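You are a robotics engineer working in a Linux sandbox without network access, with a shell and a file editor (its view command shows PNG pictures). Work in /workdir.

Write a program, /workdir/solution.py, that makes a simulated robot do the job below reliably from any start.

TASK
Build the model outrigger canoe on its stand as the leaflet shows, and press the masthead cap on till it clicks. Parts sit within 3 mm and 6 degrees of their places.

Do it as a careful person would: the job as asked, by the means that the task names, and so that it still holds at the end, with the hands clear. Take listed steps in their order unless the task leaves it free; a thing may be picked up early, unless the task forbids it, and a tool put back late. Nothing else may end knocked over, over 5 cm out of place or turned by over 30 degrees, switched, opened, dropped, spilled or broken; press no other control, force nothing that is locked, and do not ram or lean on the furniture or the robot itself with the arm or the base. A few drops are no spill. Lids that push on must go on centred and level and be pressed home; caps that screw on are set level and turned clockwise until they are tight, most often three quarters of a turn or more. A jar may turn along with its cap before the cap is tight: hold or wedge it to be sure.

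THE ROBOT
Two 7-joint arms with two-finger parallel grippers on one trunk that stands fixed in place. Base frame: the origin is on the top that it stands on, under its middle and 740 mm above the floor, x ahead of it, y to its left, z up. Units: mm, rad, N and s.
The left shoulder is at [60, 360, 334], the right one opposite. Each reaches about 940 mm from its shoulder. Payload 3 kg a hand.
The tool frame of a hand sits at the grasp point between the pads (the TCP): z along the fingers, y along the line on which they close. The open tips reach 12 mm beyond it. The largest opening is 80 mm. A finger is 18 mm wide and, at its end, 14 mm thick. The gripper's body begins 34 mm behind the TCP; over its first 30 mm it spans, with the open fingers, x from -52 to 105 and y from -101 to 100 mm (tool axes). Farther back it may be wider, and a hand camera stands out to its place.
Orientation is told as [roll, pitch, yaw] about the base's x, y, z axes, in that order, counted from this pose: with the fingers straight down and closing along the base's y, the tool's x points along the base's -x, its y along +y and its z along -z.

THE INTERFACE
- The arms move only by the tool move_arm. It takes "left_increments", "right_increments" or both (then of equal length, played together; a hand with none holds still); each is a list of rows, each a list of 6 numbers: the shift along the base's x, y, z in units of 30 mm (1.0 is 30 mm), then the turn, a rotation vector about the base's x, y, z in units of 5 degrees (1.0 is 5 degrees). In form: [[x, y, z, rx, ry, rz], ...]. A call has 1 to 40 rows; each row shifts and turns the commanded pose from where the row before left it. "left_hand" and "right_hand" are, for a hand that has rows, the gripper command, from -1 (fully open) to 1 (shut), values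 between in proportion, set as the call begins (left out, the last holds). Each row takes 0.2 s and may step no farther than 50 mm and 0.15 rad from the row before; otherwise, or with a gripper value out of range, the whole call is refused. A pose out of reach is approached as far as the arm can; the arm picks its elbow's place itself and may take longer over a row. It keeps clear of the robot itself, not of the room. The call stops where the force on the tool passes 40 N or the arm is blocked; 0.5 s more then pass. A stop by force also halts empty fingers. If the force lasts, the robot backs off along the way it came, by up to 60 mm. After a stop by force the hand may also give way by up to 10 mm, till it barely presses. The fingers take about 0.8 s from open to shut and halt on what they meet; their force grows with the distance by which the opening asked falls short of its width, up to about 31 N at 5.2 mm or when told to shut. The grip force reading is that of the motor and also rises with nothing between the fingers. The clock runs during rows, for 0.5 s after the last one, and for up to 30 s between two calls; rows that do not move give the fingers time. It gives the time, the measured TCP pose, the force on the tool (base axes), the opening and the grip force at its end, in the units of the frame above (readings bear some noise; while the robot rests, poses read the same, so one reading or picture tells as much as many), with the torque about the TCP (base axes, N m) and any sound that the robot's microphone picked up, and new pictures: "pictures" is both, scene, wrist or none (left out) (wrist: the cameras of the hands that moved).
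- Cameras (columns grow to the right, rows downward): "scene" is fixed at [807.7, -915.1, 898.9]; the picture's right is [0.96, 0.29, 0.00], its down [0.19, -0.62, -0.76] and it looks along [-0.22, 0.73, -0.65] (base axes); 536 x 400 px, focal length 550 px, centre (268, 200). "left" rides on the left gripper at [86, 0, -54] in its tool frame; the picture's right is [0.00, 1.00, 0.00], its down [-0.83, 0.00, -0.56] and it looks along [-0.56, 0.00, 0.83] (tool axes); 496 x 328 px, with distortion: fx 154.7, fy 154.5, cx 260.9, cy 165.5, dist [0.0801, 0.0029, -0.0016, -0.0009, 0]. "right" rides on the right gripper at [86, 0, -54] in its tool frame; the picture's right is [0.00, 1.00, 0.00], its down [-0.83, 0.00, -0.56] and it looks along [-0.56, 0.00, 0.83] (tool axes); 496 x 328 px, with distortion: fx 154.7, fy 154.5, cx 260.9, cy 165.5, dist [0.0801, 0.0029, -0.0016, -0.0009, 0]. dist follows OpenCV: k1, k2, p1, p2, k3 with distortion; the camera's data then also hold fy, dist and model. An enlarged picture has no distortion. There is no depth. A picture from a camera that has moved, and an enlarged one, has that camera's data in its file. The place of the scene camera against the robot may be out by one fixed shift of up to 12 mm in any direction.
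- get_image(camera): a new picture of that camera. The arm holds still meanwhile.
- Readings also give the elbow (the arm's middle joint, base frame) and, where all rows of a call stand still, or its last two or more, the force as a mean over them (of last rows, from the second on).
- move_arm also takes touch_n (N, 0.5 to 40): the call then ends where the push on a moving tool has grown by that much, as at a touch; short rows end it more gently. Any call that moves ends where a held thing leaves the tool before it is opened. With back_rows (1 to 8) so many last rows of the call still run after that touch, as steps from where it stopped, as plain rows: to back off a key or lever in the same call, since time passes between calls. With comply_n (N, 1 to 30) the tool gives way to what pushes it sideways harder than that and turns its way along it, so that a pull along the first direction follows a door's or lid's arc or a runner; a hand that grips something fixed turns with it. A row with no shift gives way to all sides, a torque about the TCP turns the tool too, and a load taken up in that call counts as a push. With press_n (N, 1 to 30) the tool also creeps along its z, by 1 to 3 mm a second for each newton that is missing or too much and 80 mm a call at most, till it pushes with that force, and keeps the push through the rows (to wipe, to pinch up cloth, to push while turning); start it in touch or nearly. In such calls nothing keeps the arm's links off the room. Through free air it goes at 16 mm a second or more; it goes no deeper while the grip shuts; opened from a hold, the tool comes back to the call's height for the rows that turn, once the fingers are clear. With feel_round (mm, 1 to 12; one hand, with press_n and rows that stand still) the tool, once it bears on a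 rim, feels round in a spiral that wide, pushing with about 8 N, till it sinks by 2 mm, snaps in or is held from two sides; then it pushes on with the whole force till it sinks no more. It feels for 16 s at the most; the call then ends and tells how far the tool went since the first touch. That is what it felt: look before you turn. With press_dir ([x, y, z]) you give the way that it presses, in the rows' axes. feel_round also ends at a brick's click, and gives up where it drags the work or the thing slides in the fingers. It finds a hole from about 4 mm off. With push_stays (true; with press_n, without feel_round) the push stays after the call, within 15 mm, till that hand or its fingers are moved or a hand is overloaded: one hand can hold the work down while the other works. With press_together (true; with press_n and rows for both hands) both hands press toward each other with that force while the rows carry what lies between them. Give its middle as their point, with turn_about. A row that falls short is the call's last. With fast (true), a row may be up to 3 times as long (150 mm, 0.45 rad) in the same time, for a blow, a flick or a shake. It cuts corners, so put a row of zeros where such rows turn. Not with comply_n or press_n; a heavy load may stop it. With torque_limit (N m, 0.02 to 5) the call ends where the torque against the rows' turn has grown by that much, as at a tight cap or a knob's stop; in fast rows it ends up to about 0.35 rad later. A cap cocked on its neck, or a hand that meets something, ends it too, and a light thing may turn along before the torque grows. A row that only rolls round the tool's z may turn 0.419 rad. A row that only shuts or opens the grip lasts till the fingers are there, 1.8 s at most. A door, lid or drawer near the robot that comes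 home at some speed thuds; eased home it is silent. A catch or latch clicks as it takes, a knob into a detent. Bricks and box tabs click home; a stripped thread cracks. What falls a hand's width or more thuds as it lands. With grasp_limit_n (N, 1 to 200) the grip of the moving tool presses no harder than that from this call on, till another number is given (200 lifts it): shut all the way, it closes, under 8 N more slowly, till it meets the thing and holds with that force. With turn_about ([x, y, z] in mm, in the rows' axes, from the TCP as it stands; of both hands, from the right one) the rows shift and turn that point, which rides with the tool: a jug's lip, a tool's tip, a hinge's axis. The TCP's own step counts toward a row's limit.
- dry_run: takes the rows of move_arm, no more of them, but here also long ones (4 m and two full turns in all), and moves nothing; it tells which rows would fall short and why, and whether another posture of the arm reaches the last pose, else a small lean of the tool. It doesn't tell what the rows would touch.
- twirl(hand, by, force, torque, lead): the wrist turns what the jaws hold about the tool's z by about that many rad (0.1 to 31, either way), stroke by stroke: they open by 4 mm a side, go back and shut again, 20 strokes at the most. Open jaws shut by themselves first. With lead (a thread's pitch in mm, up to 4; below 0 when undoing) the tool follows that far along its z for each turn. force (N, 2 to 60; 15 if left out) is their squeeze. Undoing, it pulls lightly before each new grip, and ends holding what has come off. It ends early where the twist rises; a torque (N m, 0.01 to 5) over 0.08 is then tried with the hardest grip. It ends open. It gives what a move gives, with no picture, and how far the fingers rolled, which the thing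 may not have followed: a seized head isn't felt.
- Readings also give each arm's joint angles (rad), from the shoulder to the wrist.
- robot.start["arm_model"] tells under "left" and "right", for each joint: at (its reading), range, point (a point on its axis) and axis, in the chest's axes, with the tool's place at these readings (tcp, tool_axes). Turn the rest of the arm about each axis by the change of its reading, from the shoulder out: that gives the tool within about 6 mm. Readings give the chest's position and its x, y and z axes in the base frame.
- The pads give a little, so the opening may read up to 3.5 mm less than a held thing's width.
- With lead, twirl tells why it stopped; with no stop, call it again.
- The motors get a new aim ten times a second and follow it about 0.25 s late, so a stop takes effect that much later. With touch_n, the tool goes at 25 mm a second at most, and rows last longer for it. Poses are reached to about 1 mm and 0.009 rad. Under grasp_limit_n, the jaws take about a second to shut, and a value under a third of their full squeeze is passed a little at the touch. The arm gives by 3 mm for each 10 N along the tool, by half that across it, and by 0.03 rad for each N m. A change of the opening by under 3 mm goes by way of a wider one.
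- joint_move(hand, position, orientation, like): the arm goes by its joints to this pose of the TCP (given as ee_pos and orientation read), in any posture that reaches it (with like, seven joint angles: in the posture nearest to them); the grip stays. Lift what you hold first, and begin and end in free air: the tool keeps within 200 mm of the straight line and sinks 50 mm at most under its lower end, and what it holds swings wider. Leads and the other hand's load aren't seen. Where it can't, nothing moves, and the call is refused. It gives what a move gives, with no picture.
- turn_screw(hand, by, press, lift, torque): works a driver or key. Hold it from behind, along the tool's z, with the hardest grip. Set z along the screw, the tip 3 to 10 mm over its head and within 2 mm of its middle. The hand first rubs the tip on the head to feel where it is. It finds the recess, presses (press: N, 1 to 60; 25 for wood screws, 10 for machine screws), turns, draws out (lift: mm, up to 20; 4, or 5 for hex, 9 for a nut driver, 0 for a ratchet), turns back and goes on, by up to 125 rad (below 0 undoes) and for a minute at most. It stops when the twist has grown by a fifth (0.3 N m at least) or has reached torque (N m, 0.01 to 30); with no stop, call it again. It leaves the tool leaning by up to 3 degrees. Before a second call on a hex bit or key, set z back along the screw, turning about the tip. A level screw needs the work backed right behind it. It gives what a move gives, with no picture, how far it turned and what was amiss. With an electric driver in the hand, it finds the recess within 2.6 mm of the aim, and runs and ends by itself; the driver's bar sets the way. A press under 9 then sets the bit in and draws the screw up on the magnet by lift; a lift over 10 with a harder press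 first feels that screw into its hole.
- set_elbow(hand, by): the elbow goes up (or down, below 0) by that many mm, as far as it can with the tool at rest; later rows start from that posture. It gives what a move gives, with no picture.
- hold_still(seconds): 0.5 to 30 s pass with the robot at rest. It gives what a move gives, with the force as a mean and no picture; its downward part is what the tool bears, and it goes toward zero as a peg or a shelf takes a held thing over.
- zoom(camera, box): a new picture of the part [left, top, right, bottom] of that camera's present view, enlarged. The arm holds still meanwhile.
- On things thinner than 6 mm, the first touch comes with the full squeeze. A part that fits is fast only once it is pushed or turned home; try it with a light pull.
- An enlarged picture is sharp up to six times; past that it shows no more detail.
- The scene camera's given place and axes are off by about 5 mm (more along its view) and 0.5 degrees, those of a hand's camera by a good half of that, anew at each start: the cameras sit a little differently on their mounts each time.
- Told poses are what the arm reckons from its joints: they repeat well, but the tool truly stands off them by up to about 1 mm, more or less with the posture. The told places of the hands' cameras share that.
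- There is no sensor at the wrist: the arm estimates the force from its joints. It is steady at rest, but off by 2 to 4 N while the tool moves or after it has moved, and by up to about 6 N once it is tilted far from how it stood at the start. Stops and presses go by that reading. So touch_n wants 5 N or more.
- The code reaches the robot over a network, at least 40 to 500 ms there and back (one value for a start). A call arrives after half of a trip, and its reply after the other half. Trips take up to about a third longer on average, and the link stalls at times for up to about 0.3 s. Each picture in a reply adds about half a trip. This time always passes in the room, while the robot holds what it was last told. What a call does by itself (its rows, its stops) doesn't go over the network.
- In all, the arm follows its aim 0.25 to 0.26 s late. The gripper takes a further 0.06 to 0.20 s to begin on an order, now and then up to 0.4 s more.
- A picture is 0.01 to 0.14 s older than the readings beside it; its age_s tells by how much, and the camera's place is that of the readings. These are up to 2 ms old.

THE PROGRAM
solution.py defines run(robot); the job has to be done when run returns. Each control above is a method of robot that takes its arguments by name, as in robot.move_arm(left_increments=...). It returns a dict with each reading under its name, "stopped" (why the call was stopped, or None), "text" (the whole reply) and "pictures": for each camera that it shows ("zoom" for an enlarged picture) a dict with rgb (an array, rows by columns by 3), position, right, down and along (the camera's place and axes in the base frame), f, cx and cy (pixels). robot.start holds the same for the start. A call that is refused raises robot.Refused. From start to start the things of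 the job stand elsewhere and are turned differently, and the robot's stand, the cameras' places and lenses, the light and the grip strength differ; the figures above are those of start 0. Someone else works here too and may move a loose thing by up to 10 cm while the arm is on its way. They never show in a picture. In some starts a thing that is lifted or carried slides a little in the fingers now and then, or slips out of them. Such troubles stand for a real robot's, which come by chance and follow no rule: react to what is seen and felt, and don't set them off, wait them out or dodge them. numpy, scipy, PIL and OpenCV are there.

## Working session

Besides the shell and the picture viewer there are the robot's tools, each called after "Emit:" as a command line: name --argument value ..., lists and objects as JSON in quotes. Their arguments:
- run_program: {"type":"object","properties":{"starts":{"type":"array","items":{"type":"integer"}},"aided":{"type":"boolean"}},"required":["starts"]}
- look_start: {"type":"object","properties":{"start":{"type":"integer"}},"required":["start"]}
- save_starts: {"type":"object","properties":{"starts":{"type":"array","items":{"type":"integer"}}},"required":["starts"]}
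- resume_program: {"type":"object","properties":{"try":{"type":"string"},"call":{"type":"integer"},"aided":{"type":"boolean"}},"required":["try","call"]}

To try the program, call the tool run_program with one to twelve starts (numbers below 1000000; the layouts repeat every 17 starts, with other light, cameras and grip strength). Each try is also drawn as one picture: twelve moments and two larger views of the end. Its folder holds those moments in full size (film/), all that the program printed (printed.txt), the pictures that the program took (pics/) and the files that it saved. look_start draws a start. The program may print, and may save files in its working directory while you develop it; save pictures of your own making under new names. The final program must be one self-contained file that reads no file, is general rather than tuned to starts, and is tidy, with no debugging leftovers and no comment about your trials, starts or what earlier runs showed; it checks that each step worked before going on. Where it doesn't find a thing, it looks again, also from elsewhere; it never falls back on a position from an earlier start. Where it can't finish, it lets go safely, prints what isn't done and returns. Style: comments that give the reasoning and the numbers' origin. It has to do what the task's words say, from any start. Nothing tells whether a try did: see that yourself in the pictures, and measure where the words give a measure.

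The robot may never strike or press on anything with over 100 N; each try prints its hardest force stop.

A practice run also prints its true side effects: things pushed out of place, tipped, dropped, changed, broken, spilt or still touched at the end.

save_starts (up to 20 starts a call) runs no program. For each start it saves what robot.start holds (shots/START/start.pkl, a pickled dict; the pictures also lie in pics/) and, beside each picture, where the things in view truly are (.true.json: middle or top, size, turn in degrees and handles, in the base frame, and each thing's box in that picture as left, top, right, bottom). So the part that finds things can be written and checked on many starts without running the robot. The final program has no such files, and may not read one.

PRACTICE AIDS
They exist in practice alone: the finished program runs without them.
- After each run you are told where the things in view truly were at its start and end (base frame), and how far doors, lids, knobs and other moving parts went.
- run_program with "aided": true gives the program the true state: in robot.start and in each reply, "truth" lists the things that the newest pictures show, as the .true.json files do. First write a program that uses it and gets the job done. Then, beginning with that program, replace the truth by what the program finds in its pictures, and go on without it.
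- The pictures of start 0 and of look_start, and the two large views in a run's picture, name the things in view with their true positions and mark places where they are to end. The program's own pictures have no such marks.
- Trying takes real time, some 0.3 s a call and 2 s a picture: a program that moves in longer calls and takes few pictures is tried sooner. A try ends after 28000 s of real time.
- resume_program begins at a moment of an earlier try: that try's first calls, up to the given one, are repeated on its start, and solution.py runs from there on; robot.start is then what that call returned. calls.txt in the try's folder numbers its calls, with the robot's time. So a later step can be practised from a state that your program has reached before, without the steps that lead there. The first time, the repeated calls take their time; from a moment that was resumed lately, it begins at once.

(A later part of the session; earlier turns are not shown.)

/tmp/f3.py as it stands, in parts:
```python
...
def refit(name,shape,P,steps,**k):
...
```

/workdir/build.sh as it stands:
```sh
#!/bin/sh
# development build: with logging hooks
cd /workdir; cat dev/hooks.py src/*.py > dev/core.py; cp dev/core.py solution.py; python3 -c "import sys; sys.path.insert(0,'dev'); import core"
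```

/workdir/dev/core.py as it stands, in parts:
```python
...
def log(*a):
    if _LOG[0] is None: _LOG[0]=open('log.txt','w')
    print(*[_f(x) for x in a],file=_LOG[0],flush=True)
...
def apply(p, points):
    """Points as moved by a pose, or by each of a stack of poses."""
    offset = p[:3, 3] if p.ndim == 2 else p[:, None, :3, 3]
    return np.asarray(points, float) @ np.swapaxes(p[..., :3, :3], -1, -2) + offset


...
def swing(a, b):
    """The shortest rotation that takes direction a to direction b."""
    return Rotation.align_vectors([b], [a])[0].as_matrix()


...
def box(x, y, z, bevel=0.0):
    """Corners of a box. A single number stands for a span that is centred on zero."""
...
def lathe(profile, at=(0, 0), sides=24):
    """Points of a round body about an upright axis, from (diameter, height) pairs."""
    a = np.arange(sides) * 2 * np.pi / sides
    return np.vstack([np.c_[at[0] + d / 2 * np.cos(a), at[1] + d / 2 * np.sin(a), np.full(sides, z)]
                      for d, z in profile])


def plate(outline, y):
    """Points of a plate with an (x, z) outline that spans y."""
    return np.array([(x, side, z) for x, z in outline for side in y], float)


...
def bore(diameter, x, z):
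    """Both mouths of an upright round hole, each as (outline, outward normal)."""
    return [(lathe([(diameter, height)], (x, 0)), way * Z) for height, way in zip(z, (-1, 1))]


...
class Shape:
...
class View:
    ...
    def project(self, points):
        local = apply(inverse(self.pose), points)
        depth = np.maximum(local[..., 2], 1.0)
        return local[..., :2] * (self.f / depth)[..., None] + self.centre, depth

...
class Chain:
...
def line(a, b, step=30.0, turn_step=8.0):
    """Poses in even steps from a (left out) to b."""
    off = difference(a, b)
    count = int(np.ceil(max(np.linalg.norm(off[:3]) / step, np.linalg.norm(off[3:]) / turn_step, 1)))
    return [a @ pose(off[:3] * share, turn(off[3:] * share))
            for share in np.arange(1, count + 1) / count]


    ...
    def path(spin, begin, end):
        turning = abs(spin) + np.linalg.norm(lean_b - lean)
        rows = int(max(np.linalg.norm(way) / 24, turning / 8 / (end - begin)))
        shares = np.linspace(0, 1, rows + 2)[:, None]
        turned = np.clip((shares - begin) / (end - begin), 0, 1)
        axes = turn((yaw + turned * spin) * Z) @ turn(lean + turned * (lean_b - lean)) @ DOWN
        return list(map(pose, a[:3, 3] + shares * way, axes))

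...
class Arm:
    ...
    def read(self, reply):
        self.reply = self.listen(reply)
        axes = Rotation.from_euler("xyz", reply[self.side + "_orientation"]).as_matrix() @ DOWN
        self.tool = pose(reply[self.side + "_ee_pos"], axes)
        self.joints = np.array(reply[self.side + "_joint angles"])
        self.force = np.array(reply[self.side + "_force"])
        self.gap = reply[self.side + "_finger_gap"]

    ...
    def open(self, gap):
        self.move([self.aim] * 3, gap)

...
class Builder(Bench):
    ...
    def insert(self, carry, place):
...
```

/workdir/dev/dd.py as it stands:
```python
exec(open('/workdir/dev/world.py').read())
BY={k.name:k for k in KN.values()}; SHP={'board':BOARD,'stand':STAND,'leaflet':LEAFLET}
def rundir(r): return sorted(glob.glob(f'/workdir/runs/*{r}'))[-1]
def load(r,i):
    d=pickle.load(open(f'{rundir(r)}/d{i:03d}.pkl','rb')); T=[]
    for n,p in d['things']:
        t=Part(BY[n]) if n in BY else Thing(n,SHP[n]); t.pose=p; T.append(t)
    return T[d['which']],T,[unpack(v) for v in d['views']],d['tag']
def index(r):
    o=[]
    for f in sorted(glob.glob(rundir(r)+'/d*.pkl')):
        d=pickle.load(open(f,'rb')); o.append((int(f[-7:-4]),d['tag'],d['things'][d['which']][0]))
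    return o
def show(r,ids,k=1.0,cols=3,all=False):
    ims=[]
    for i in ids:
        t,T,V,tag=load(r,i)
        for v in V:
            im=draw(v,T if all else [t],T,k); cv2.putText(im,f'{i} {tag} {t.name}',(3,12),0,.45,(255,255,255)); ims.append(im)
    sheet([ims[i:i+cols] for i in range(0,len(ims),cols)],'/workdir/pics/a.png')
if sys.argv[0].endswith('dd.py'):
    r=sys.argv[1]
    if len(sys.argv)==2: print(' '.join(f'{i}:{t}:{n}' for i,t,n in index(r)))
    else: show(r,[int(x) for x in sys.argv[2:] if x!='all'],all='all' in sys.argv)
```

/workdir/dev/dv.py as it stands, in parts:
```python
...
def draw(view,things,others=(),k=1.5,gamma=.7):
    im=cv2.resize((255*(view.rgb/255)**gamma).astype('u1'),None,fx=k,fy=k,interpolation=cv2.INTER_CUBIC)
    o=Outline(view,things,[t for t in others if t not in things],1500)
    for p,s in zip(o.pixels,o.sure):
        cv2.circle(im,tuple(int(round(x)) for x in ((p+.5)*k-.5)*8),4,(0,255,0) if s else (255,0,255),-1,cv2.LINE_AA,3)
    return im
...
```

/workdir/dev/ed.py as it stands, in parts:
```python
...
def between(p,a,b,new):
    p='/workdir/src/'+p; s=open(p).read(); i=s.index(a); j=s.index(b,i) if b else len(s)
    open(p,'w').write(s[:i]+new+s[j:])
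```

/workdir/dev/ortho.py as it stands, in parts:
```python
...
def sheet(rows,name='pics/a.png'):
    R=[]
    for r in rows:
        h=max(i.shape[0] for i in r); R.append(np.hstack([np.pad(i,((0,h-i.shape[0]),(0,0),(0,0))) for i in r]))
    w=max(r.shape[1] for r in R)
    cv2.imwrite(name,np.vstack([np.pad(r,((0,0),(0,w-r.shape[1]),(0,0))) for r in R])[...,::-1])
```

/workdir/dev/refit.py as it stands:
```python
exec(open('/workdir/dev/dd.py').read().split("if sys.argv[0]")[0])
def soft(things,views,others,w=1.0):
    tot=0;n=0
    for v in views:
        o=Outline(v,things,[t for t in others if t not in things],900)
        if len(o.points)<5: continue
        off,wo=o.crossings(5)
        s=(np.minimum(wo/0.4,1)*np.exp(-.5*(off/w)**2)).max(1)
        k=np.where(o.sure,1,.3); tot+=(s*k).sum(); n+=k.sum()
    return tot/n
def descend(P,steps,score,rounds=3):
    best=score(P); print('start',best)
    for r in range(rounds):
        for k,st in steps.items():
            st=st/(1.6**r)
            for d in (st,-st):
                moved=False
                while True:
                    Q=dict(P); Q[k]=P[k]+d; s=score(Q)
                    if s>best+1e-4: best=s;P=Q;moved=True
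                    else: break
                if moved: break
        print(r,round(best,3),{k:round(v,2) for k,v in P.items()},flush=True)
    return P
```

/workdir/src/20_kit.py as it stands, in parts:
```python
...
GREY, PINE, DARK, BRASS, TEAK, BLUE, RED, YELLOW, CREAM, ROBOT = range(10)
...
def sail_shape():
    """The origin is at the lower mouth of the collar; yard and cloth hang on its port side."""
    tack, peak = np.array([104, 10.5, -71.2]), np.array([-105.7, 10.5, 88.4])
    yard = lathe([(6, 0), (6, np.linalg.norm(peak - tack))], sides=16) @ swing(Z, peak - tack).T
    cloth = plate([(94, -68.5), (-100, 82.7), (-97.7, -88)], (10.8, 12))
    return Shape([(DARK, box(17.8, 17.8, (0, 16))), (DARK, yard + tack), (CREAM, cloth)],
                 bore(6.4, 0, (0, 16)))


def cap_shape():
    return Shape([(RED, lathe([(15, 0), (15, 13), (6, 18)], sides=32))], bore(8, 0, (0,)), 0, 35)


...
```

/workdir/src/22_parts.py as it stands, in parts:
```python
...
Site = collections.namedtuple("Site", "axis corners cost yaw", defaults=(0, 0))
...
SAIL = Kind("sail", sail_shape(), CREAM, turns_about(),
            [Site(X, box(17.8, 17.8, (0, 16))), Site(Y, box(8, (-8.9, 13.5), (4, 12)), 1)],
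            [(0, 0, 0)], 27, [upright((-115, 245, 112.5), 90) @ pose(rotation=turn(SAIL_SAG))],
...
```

Emit:
run_program --starts '[24,30,0,21,23,10]' --aided true

```text
start 24: the program ran to its end; ended at 1721 s after 1085 calls; force stops 0; side effects: none; picture: runs/018_start24/film.png
truly, at the start (base frame, mm): canoe hull middle [385.0, -47.0, 42.0], turned 90.0 degrees; outrigger float middle [570.0, 235.0, 41.0], turned 180.0 degrees; cross boom middle [575.0, -245.0, 24.0], turned 180.0 degrees; outrigger float middle [488.0, 355.0, 41.0], turned -108.0 degrees; cross boom middle [575.0, -295.0, 24.0], turned 180.0 degrees; mast block middle [615.0, -362.0, 17.0], turned -19.0 degrees; stern seat middle [364.0, -405.0, 5.0], turned 130.0 degrees; canoe rudder middle [375.0, -265.0, 51.0], turned 90.0 degrees; canoe tiller middle [635.0, -149.0, 26.0], turned 90.0 degrees; canoe mast middle [575.0, 342.0, 93.0], turned 90.0 degrees; lateen sail middle [387.0, 255.0, 112.0], turned 90.0 degrees; masthead cap middle [684.0, -48.0, 9.0], turned -129.0 degrees; model stand middle [560.0, 10.0, 33.0], turned 90.0 degrees; canoe work board middle [505.0, 10.0, 66.0], turned 90.0 degrees; canoe leaflet middle [212.0, -45.0, 133.0], turned 87.0 degrees
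truly, at the end (base frame, mm): canoe hull middle [559.0, 13.0, 54.0], turned 90.0 degrees; outrigger float middle [570.0, 235.0, 41.0], turned -180.0 degrees; cross boom middle [575.0, -245.0, 24.0], turned -180.0 degrees; outrigger float middle [488.0, 355.0, 41.0], turned -108.0 degrees; cross boom middle [575.0, -295.0, 24.0], turned -180.0 degrees; mast block middle [557.0, 18.0, 81.0], turned -90.0 degrees; stern seat middle [364.0, -405.0, 5.0], turned 130.0 degrees; canoe rudder middle [559.0, -158.0, 71.0], turned 90.0 degrees; canoe tiller middle [557.0, -125.0, 94.0], turned 90.0 degrees; canoe mast middle [540.0, 11.0, 147.0], turned 79.0 degrees; lateen sail middle [525.0, 7.0, 198.0], turned 68.0 degrees; masthead cap middle [492.0, 112.0, 21.0], turned -84.0 degrees
the cap does not go into its place
there is no way to carry the cap
the hand has no room to grip the cap
the hand has no room to grip the cap
Not done, or not seen to be right: cap

start 30: the program ran to its end; ended at 1409 s after 1070 calls; force stops 0; side effects: none; picture: runs/018_start30/film.png
truly, at the start (base frame, mm): canoe hull middle [435.0, -47.0, 42.0], turned 90.0 degrees; outrigger float middle [620.0, 235.0, 41.0], turned 180.0 degrees; cross boom middle [625.0, -245.0, 24.0], turned 180.0 degrees; outrigger float middle [519.0, 398.0, 30.0], turned 61.0 degrees; cross boom middle [625.0, -295.0, 24.0], turned 180.0 degrees; mast block middle [416.0, -328.0, 21.0], turned 39.0 degrees; stern seat middle [567.0, -185.0, 17.0], turned -174.0 degrees; canoe rudder middle [425.0, -265.0, 51.0], turned 90.0 degrees; canoe tiller middle [685.0, -149.0, 26.0], turned 90.0 degrees; canoe mast middle [625.0, 342.0, 93.0], turned 90.0 degrees; lateen sail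 middle [437.0, 255.0, 112.0], turned 90.0 degrees; masthead cap middle [633.0, 383.0, 8.0], turned -176.0 degrees; model stand middle [610.0, 10.0, 33.0], turned 90.0 degrees; canoe work board middle [555.0, 10.0, 66.0], turned 90.0 degrees; canoe leaflet middle [255.0, -18.0, 133.0], turned 95.0 degrees
truly, at the end (base frame, mm): canoe hull middle [610.0, 13.0, 54.0], turned 90.0 degrees; outrigger float middle [620.0, 235.0, 41.0], turned 180.0 degrees; cross boom middle [625.0, -245.0, 24.0], turned 180.0 degrees; outrigger float middle [519.0, 399.0, 30.0], turned 61.0 degrees; cross boom middle [625.0, -295.0, 24.0], turned 180.0 degrees; mast block middle [610.0, 18.0, 77.0], turned 90.0 degrees; stern seat middle [567.0, -185.0, 17.0], turned -174.0 degrees; canoe rudder middle [611.0, -158.0, 71.0], turned 90.0 degrees; canoe tiller middle [610.0, -125.0, 94.0], turned 90.0 degrees; canoe mast middle [608.0, 13.0, 149.0], turned 89.0 degrees; lateen sail middle [602.0, 10.0, 202.0], turned 91.0 degrees; masthead cap middle [604.0, 9.0, 228.0], turned 27.0 degrees
truly, parts that move: yellow box inner wall turns from 90 (shut) to 0 (open) degrees: 0 at the start, 0 to 0 on the way, 0 at the end
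the tiller does not sit as it should
the tiller does not sit as it should
The canoe is built and its cap has clicked.

start 0: the program ran to its end; ended at 1099 s after 885 calls; force stops 0; side effects: none; picture: runs/018_start0/film.png
truly, at the start (base frame, mm): canoe hull middle [335.0, -47.0, 42.0], turned 90.0 degrees; outrigger float middle [520.0, 235.0, 41.0], turned 180.0 degrees; cross boom middle [525.0, -245.0, 24.0], turned 180.0 degrees; outrigger float middle [524.0, 440.0, 29.0], turned -158.0 degrees; cross boom middle [525.0, -295.0, 24.0], turned 180.0 degrees; mast block middle [387.0, -318.0, 21.0], turned 15.0 degrees; stern seat middle [451.0, -339.0, 17.0], turned 151.0 degrees; canoe rudder middle [325.0, -265.0, 51.0], turned 90.0 degrees; canoe tiller middle [585.0, -149.0, 26.0], turned 90.0 degrees; canoe mast middle [525.0, 342.0, 93.0], turned 90.0 degrees; lateen sail middle [337.0, 255.0, 112.0], turned 90.0 degrees; masthead cap middle [403.0, 417.0, 8.0], turned -8.0 degrees; model stand middle [510.0, 10.0, 33.0], turned 90.0 degrees; canoe work board middle [455.0, 10.0, 66.0], turned 90.0 degrees; canoe leaflet middle [163.0, 40.0, 133.0], turned 88.0 degrees
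truly, at the end (base frame, mm): canoe hull middle [510.0, 12.0, 54.0], turned 90.0 degrees; outrigger float middle [520.0, 235.0, 41.0], turned 180.0 degrees; cross boom middle [525.0, -245.0, 24.0], turned -180.0 degrees; outrigger float middle [524.0, 440.0, 29.0], turned -158.0 degrees; cross boom middle [525.0, -295.0, 24.0], turned -180.0 degrees; mast block middle [510.0, 17.0, 77.0], turned 90.0 degrees; stern seat middle [451.0, -339.0, 17.0], turned 151.0 degrees; canoe rudder middle [510.0, -159.0, 71.0], turned 90.0 degrees; canoe tiller middle [511.0, -125.0, 94.0], turned 90.0 degrees; canoe mast middle [508.0, 13.0, 149.0], turned 90.0 degrees; lateen sail middle [502.0, 11.0, 202.0], turned 93.0 degrees; masthead cap middle [505.0, 9.0, 228.0], turned -56.0 degrees
the tiller does not sit as it should
no grip on the cap suited its place, so it was laid down anew
The canoe is built and its cap has clicked.

start 21: the program ran to its end; ended at 192 s after 90 calls; force stops 0; side effects: none; picture: runs/018_start21/film.png
truly, at the start (base frame, mm): canoe hull middle [349.0, -147.0, 42.0], turned -87.0 degrees; outrigger float middle [570.0, 135.0, 41.0], turned 180.0 degrees; cross boom middle [575.0, -345.0, 24.0], turned 180.0 degrees; outrigger float middle [570.0, 190.0, 41.0], turned 180.0 degrees; cross boom middle [575.0, -395.0, 24.0], turned 180.0 degrees; mast block middle [526.0, -469.0, 16.0], turned -145.0 degrees; stern seat middle [552.0, -291.0, 17.0], turned -55.0 degrees; canoe rudder middle [375.0, -365.0, 51.0], turned 90.0 degrees; canoe tiller middle [635.0, -249.0, 26.0], turned 90.0 degrees; canoe mast middle [575.0, 242.0, 93.0], turned 90.0 degrees; lateen sail middle [387.0, 155.0, 112.0], turned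 90.0 degrees; masthead cap middle [434.0, -56.0, 21.0], turned 72.0 degrees; model stand middle [560.0, -90.0, 33.0], turned 90.0 degrees; canoe work board middle [505.0, -90.0, 66.0], turned 90.0 degrees
truly, at the end (base frame, mm): canoe hull middle [349.0, -147.0, 42.0], turned -87.0 degrees; outrigger float middle [570.0, 135.0, 41.0], turned 180.0 degrees; cross boom middle [575.0, -345.0, 24.0], turned 180.0 degrees; outrigger float middle [570.0, 190.0, 41.0], turned 180.0 degrees; cross boom middle [575.0, -395.0, 24.0], turned 180.0 degrees; mast block middle [526.0, -469.0, 16.0], turned -145.0 degrees; stern seat middle [552.0, -291.0, 17.0], turned -55.0 degrees; canoe rudder middle [375.0, -365.0, 51.0], turned 90.0 degrees; canoe tiller middle [635.0, -249.0, 26.0], turned 90.0 degrees; canoe mast middle [575.0, 242.0, 93.0], turned 90.0 degrees; lateen sail middle [387.0, 155.0, 112.0], turned 90.0 degrees; masthead cap middle [434.0, -56.0, 21.0], turned 72.0 degrees
the hand has no room to grip the hull
the hand has no room to grip the hull
the hand has no room to grip the hull
Not done, or not seen to be right: hull, mast block, rudder, tiller, mast, sail, cap

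start 23: the program ran to its end; ended at 1393 s after 969 calls; force stops 0; side effects: none; picture: runs/018_start23/film.png
truly, at the start (base frame, mm): canoe hull middle [435.0, -147.0, 42.0], turned 90.0 degrees; outrigger float middle [620.0, 135.0, 41.0], turned 180.0 degrees; cross boom middle [625.0, -345.0, 24.0], turned 180.0 degrees; outrigger float middle [620.0, 190.0, 41.0], turned 180.0 degrees; cross boom middle [625.0, -395.0, 24.0], turned 180.0 degrees; mast block middle [398.0, -461.0, 18.0], turned -119.0 degrees; stern seat middle [336.0, -347.0, 5.0], turned 13.0 degrees; canoe rudder middle [425.0, -365.0, 51.0], turned 90.0 degrees; canoe tiller middle [685.0, -249.0, 26.0], turned 90.0 degrees; canoe mast middle [625.0, 242.0, 93.0], turned 90.0 degrees; lateen sail middle [437.0, 155.0, 112.0], turned 90.0 degrees; masthead cap middle [491.0, 108.0, 21.0], turned 123.0 degrees; model stand middle [610.0, -90.0, 33.0], turned 90.0 degrees; canoe work board middle [555.0, -90.0, 66.0], turned 90.0 degrees; canoe leaflet middle [249.0, -85.0, 133.0], turned 93.0 degrees
truly, at the end (base frame, mm): canoe hull middle [610.0, -86.0, 54.0], turned 90.0 degrees; outrigger float middle [620.0, 135.0, 41.0], turned -180.0 degrees; cross boom middle [625.0, -345.0, 24.0], turned -180.0 degrees; outrigger float middle [620.0, 190.0, 41.0], turned -180.0 degrees; cross boom middle [625.0, -395.0, 24.0], turned -180.0 degrees; mast block middle [610.0, -82.0, 77.0], turned -90.0 degrees; stern seat middle [336.0, -347.0, 5.0], turned 13.0 degrees; canoe rudder middle [609.0, -257.0, 71.0], turned 89.0 degrees; canoe tiller middle [609.0, -224.0, 94.0], turned 89.0 degrees; canoe mast middle [608.0, -86.0, 149.0], turned 91.0 degrees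; lateen sail middle [602.0, -89.0, 202.0], turned 90.0 degrees; masthead cap middle [604.0, -90.0, 228.0], turned 44.0 degrees
the tiller does not sit as it should
The canoe is built and its cap has clicked.

start 10: the program ran to its end; ended at 1153 s after 944 calls; force stops 0; side effects: none; picture: runs/018_start10/film.png
truly, at the start (base frame, mm): canoe hull middle [435.0, -97.0, 42.0], turned 90.0 degrees; outrigger float middle [620.0, 185.0, 41.0], turned 180.0 degrees; cross boom middle [625.0, -295.0, 24.0], turned 180.0 degrees; outrigger float middle [620.0, 240.0, 41.0], turned 180.0 degrees; cross boom middle [625.0, -345.0, 24.0], turned 180.0 degrees; mast block middle [427.0, -395.0, 21.0], turned 104.0 degrees; stern seat middle [637.0, -244.0, 17.0], turned 39.0 degrees; canoe rudder middle [425.0, -315.0, 51.0], turned 90.0 degrees; canoe tiller middle [685.0, -199.0, 26.0], turned 90.0 degrees; canoe mast middle [625.0, 292.0, 93.0], turned 90.0 degrees; lateen sail middle [437.0, 205.0, 112.0], turned 90.0 degrees; masthead cap middle [697.0, 335.0, 9.0], turned -48.0 degrees; model stand middle [610.0, -40.0, 33.0], turned 90.0 degrees; canoe work board middle [555.0, -40.0, 66.0], turned 90.0 degrees; canoe leaflet middle [250.0, -72.0, 133.0], turned 96.0 degrees
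truly, at the end (base frame, mm): canoe hull middle [610.0, -36.0, 54.0], turned 90.0 degrees; outrigger float middle [620.0, 185.0, 41.0], turned -180.0 degrees; cross boom middle [625.0, -295.0, 24.0], turned -180.0 degrees; outrigger float middle [620.0, 240.0, 41.0], turned -180.0 degrees; cross boom middle [625.0, -345.0, 24.0], turned -180.0 degrees; mast block middle [610.0, -32.0, 77.0], turned 90.0 degrees; stern seat middle [637.0, -244.0, 17.0], turned 39.0 degrees; canoe rudder middle [609.0, -208.0, 71.0], turned 89.0 degrees; canoe tiller middle [610.0, -174.0, 94.0], turned 89.0 degrees; canoe mast middle [607.0, -36.0, 149.0], turned 90.0 degrees; lateen sail middle [602.0, -38.0, 202.0], turned 90.0 degrees; masthead cap middle [604.0, -40.0, 228.0], turned -68.0 degrees
the tiller does not sit as it should
The canoe is built and its cap has clicked.
```

```bash
cd /workdir; cp dev/core.py solution.py; grep -h "^leaflet" runs/018*/log.txt; grep -h "^plan.*\(tiller\|sail\)" runs/018_start{24,23}/log.txt | cut -c1-150; cat > /tmp/p1.py <<'E'
import re,glob,numpy as np,cv2,sys
R=sorted(glob.glob(f'/workdir/runs/{sys.argv[1]}*/log.txt')); R=[r for r in R if 'PECK' in open(r).read()]
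im=np.full((3*240,len(R)*240,3),255,'u1')
for c,f in enumerate(R):
    for k,n in enumerate(('tiller','sail','cap')):
        o=np.array([c*240+120,k*240+120])
        for r in (1,2,3): cv2.circle(im,tuple(o.tolist()),r*35,(200,200,200))
        cv2.putText(im,f.split('/')[-2][4:]+' '+n,(c*240+2,k*240+12),0,.4,(0,0,0))
        for l in open(f):
            if l.startswith('PECK '+n):
                a,b,F,g=[np.array(x.split(),float) for x in re.findall(r'\(([^)]*)\)',l)]
                ok=b[2]<-4; P=lambda p:tuple((o+35*p[:2]*(1,-1)).astype(int).tolist()); col=(0,160,0) if ok else (0,0,255)
                cv2.circle(im,P(a),4,col,-1); cv2.line(im,P(a),P(b),col)
                if not ok: cv2.putText(im,f'{b[2]:.1f}',P(a+(.15,0,0)),0,.3,(0,0,0))
cv2.imwrite('/workdir/pics/a.png',im)
E
python3 /tmp/p1.py 018
```

```text
leaflet (160.0 -23.3 132.5) (-0.00 -0.02 -1.52) 0.70
leaflet (251.4 -72.3 132.5) (0.03 -0.04 6.26) 0.81
leaflet (200.9 -89.7 132.5) (0.02 -0.03 0.10) 0.74
leaflet (249.6 -85.0 132.5) (0.01 -0.06 2.61) 0.82
leaflet (212.2 -45.1 132.5) (0.00 -0.04 -2.72) 0.91
leaflet (252.1 -16.8 132.5) (0.00 -0.05 4.38) 0.81
plan right tiller cost 1.46 grip (18.5 0.50 13.5) 59.00 75.00 75.00 [-179.80 (-0.15 0.14 -0.00)] [-179.96 (-2.33 0.17 0.00)] high 132.61 tries 1 309
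plan left sail cost 1.44 grip (-0.00 -6.18 10.9) 17.80 33.80 33.80 [-179.72 (-3.92 -12.1 0.00)] [179.86 (0.08 -15.0 0.00)] high 328.61 tries 1 1
plan right tiller cost 1.74 grip (18.5 0.50 15.0) 59.00 75.00 75.00 [-179.94 (-0.37 -0.06 -0.00)] [179.30 (-2.01 0.19 0.00)] high 133.52 tries 1 538
plan left sail cost 1.39 grip (-5.00 2.30 13.5) 22.40 38.40 38.40 [-90.37 (2.76 3.83 -0.00)] [-90.22 (0.11 0.01 0.00)] high 331.12 tries 1 1
```

View /workdir/pics/a.png

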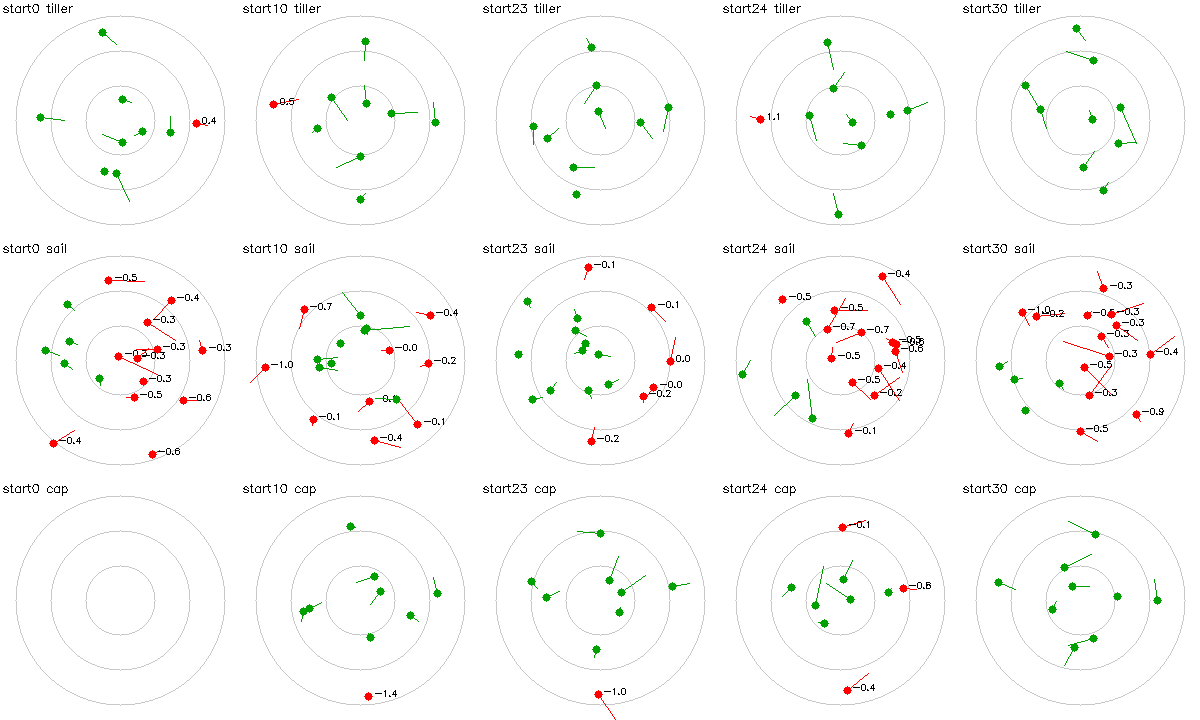

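```bash
cd /workdir && cat > /tmp/g1.py <<'E'
exec(open('/workdir/dev/refit.py').read())
ims=[]
for r in ('018_start23','018_start10','018_start30'):
    I=[x[0] for x in index(r) if x[1:]==('hand','sail')]
    for i in (I[2],I[-1]):
        t,T,V,_=load(r,i); m=[x for x in T if x.name=='mast']; v=V[-1]
        c=v.project(apply(t.pose,(0,0,2)))[0]; k=1.6
        ims.append(cv2.getRectSubPix(draw(v,[t]+m,T,k,.6),(480,460),tuple(c*k)))
sheet([ims[::2],ims[1::2]],'/workdir/pics/a.png')
E
python3 /tmp/g1.py
```

```text
(no output)
```

View /workdir/pics/a.png

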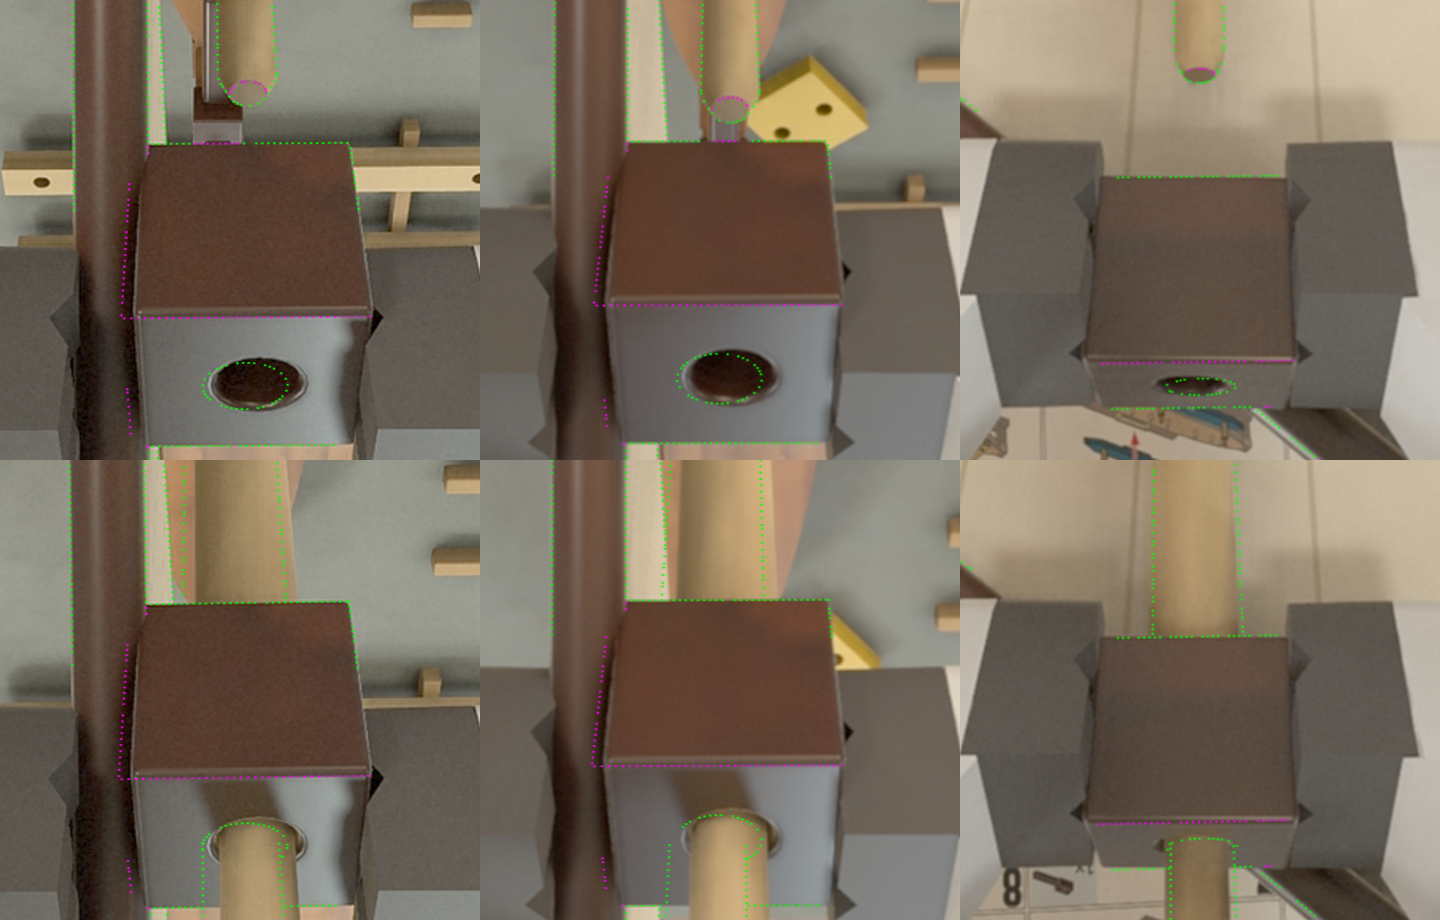

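```bash
cd /workdir && cat > /tmp/f9.py <<'E'
exec(open('/tmp/f7.py').read().rsplit("if __name__",1)[0])
RUNS=['018_start23','018_start30','017_start29'] if sys.argv[1]=='a' else ['018_start10','018_start0','017_start31']
P=dict(dx=0,dy=0,dz=0,e=2.3,g=-1,tz=-70.4,pz=90.2,yy=11,yd=6,ax=94,az=-68.5,bx=-100,cx=-97.7,cz=-88,cy=11.5,a=18,b=16,z1=16,r=.6)
refit('sail',sail,P,dict(dx=.4,dz=.3,r=.3,a=.2,cy=.3,tz=.4,pz=.4,az=.5,cz=.5,bx=.5,cx=.5,e=1.5,g=1.5,z1=.2))
E
(timeout 570 python3 /tmp/f9.py a > /tmp/o1 2>&1 &  timeout 570 python3 /tmp/f9.py b > /tmp/o2 2>&1; wait); grep -hv '^0' /tmp/o1 /tmp/o2; for r in 24 30 10; do echo == $r; awk '/===== tiller/{f=1} /===== mast/{f=0} f' runs/018_start$r/log.txt | grep -E "^(down|proud|sits|TROUBLE|inspect|gripped|seated)" | tail -n 17 | cut -c1-110; done
```

```text
== sail 9
start 0.841877041976236
1 0.863 {'dx': 0, 'dy': 0, 'dz': 0, 'e': 0.8, 'g': -1, 'tz': -70.4, 'pz': 89.95, 'yy': 11, 'yd': 6, 'ax': 94, 'az': -68.5, 'bx': -100, 'cx': -97.2, 'cz': -89.0, 'cy': 12.1, 'a': 18, 'b': 16, 'z1': 16, 'r': 0.0}
== sail 10
start 0.8393306730043534
1 0.866 {'dx': 0, 'dy': 0, 'dz': 0, 'e': 2.3, 'g': -1, 'tz': -70.4, 'pz': 90.2, 'yy': 11, 'yd': 6, 'ax': 94, 'az': -69.0, 'bx': -100, 'cx': -97.7, 'cz': -88, 'cy': 11.99, 'a': 17.6, 'b': 16, 'z1': 16.2, 'r': 0.0}
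== 24
inspect tiller 0.98 (635.1 -149.7 24.7) (-0.00 -0.00 1.00) (0.01 -0.22 90.2)
gripped 58.10 59.00 (0.11 0.58 0.16 0.08 0.05 0.27) (0.00 0.80 -0.20)
seated rudder 0.97 338 (0.14 0.23 0.01 0.29 -1.08 -0.17)
seated rudder 0.96 365 (-0.20 0.00 0.08 0.17 0.89 0.49)
seated rudder 0.96 303 (-0.03 -0.34 0.09 0.03 0.48 -0.77)
seated rudder 0.96 369 (0.15 0.58 0.11 -0.88 -1.59 1.17)
down (0.41 0.26 0.98) (-2.00 0.80 8.30)
proud (1.15 1.10) [1.23 0.54]
inspect tiller 0.93 (560.4 -124.9 93.6) (-0.03 0.03 1.00) (-2.78 -0.26 90.1)
seated rudder 0.75 172 (0.88 -0.05 -0.04 0.38 1.30 -1.34)
sits tiller 0.52 4.34 (0.17 0.02 -0.49 -1.79 3.89 0.75)
seated tiller 0.80 282 (0.35 0.33 -0.13 -0.28 0.75 -0.94)
== 30
seated rudder 0.74 158 (0.65 -0.42 -0.14 -0.21 0.52 -0.67)
sits tiller 1.05 6.00 (0.53 -0.43 -0.79 -2.43 5.39 1.04)
TROUBLE the tiller does not sit as it should
inspect tiller 0.90 (609.0 -124.6 93.4) (-0.01 0.04 1.00) (-2.15 1.00 89.6)
seated rudder 0.76 163 (0.66 -0.18 -0.00 -0.39 0.67 1.27)
sits tiller 0.19 4.58 (0.16 -0.09 0.04 -0.57 4.53 -0.35)
gripped 12.80 13.00 (0.52 0.16 -0.67 -0.13 0.12 0.26) (0.20 0.30 1.80)
down (1.20 1.25 -0.34) (-0.70 -3.20 4.00)
proud (0.31 0.14) [1.75 1.76]
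inspect tiller 0.92 (610.7 -125.3 94.3) (-0.00 0.04 1.00) (-1.90 1.51 90.0)
seated rudder 0.66 117 (-0.59 -0.16 0.05 0.30 -0.10 -1.24)
sits tiller 1.11 4.94 (0.13 -0.33 1.06 -0.43 4.79 1.12)
TROUBLE the tiller does not sit as it should
inspect tiller 0.92 (609.8 -124.3 93.1) (-0.01 0.03 1.00) (-1.66 0.74 90.2)
seated rudder 0.79 165 (0.20 0.06 0.04 -0.33 0.62 1.29)
sits tiller 0.32 3.55 (0.15 -0.25 -0.13 -0.39 3.52 -0.04)
seated tiller 0.87 301 (0.14 -0.25 -0.14 -0.10 0.95 0.90)
== 10
inspect tiller 0.95 (684.6 -198.8 24.9) (0.01 -0.01 1.00) (0.59 0.04 90.2)
gripped 57.80 59.00 (0.01 -1.07 -0.06 -0.13 -0.56 0.08) (1.10 -0.10 0.00)
seated rudder 0.95 338 (0.03 0.34 -0.02 0.23 -0.72 0.12)
seated rudder 0.97 342 (-0.22 -0.02 0.03 0.09 0.91 0.31)
seated rudder 0.96 312 (-0.00 -0.20 0.02 -0.08 0.12 -0.61)
seated rudder 0.96 367 (0.10 0.40 -0.00 -0.45 -1.26 0.62)
down (0.84 -0.07 0.64) (-1.10 -0.20 7.00)
proud (0.64 0.65) [1.21 0.29]
inspect tiller 0.95 (609.5 -173.6 94.0) (-0.02 0.03 1.00) (-2.20 0.78 89.4)
seated rudder 0.76 171 (0.52 -0.25 -0.09 0.25 0.63 -1.06)
sits tiller 0.33 4.96 (0.21 -0.19 -0.18 -1.09 4.83 0.27)
TROUBLE the tiller does not sit as it should
inspect tiller 0.98 (609.2 -173.9 93.8) (-0.00 0.04 1.00) (-1.79 1.66 89.5)
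seated rudder 0.84 166 (0.02 -0.03 0.08 -0.16 1.28 0.84)
sits tiller 0.34 3.91 (-0.29 0.01 -0.17 -0.05 3.86 -0.58)
seated tiller 0.93 301 (0.01 0.04 -0.15 -0.05 1.48 0.36)
```

```bash
cd /workdir && python3 - <<'E'
import sys; sys.path.insert(0,'dev'); from ed import *
between('20_kit.py','    tack, peak = np.array([104','\n\ndef cap_shape','''    tack, peak = np.array([104, 11, -71.2]), np.array([-106.4, 11, 88.9])
    yard = lathe([(6, 0), (6, np.linalg.norm(peak - tack))], sides=16) @ swing(Z, peak - tack).T
    cloth = plate([(94, -68.7), (-100, 83), (-97.5, -88.5)], (11.4, 12.6))
    return Shape([(DARK, box(18, 16, (0, 16))), (DARK, yard + tack), (CREAM, cloth)],
                 bore(6.7, 0, (0, 16)), 0.2)
''')
sub('22_parts.py',"[Site(X, box(17.8, 17.8, (0, 16))), Site(Y, box(8, (-8.9, 13.5), (4, 12)), 1)]","[Site(X, box(18, 16, (0, 16)), 0.5), Site(Y, box(8, (-8, 14), (4, 12)), 0.5)]")
E
./build.sh; python3 - <<'E'
import glob,re,numpy as np
np.set_printoptions(suppress=True,precision=1)
S={}
for f in glob.glob('/workdir/runs/01[78]_*/log.txt'):
    for l in open(f):
        m=re.match(r'sits (\D+) ([\d.]+) ([\d.]+) \((.*)\)',l)
        if m and float(m[2])<5: S.setdefault(m[1],[]).append([float(m[2]),float(m[3]),*map(float,m[4].split())])
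for k,v in S.items(): v=np.array(v); print(k,len(v),'max',v[:,:2].max(0),'mean',v[:,2:].mean(0),'sd',v[:,2:].std(0))
E
cat > /tmp/g1.py <<'E'
exec(open('/workdir/dev/refit.py').read())
rows=[]
for r in ('018_start0','018_start21'):
    t,T,V,_=load(r,1); rows.append([draw(v,[t],T,.9) for v in V[:3]])
sheet(rows,'/workdir/pics/a.png')
E
python3 /tmp/g1.py
```

```text
hull 22 max [1.1 0.7] mean [-0.1  0.2  0.2  0.2  0.   0. ] sd [0.4 0.4 0.3 0.3 0.1 0.2]
float 26 max [1.3 0.9] mean [-0.1 -0.   0.1 -0.   0.1 -0.2] sd [0.4 0.4 0.4 0.5 0.1 0.3]
boom 26 max [1.  2.2] mean [-0.  -0.1  0.  -0.3 -0.   0. ] sd [0.3 0.3 0.3 0.7 0.1 0.2]
mast block 20 max [1.3 1. ] mean [ 0.1 -0.1  0.1  0.   0.   0. ] sd [0.4 0.4 0.4 0.4 0.4 0.3]
rudder 20 max [1.3 3.8] mean [-0.  -0.3 -0.4  0.  -1.9 -0.2] sd [0.3 0.3 0.3 0.2 1.7 0.4]
tiller 25 max [1.1 6. ] mean [ 0.1 -0.2 -0.2 -0.7  3.1  0.2] sd [0.2 0.2 0.4 1.  1.4 0.6]
mast 19 max [1.7 3.8] mean [ 0.2 -0.2 -0.1 -1.  -1.3  0. ] sd [0.4 0.5 0.5 1.1 1.3 0. ]
sail 19 max [1.7 3. ] mean [ 0.2  0.5 -0.4 -2.2 -4.3  0.9] sd [0.3 0.2 0.4 0.7 0.5 0.9]
cap 18 max [1.8 2.3] mean [-0.4 -0.1 -0.2  0.2 -0.4  0. ] sd [0.6 0.5 0.4 0.9 0.7 0. ]
seat 11 max [1.6 0.9] mean [ 0.2 -0.2  0.3 -0.  -0.   0. ] sd [0.3 0.4 0.6 0.3 0.3 0.3]
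```

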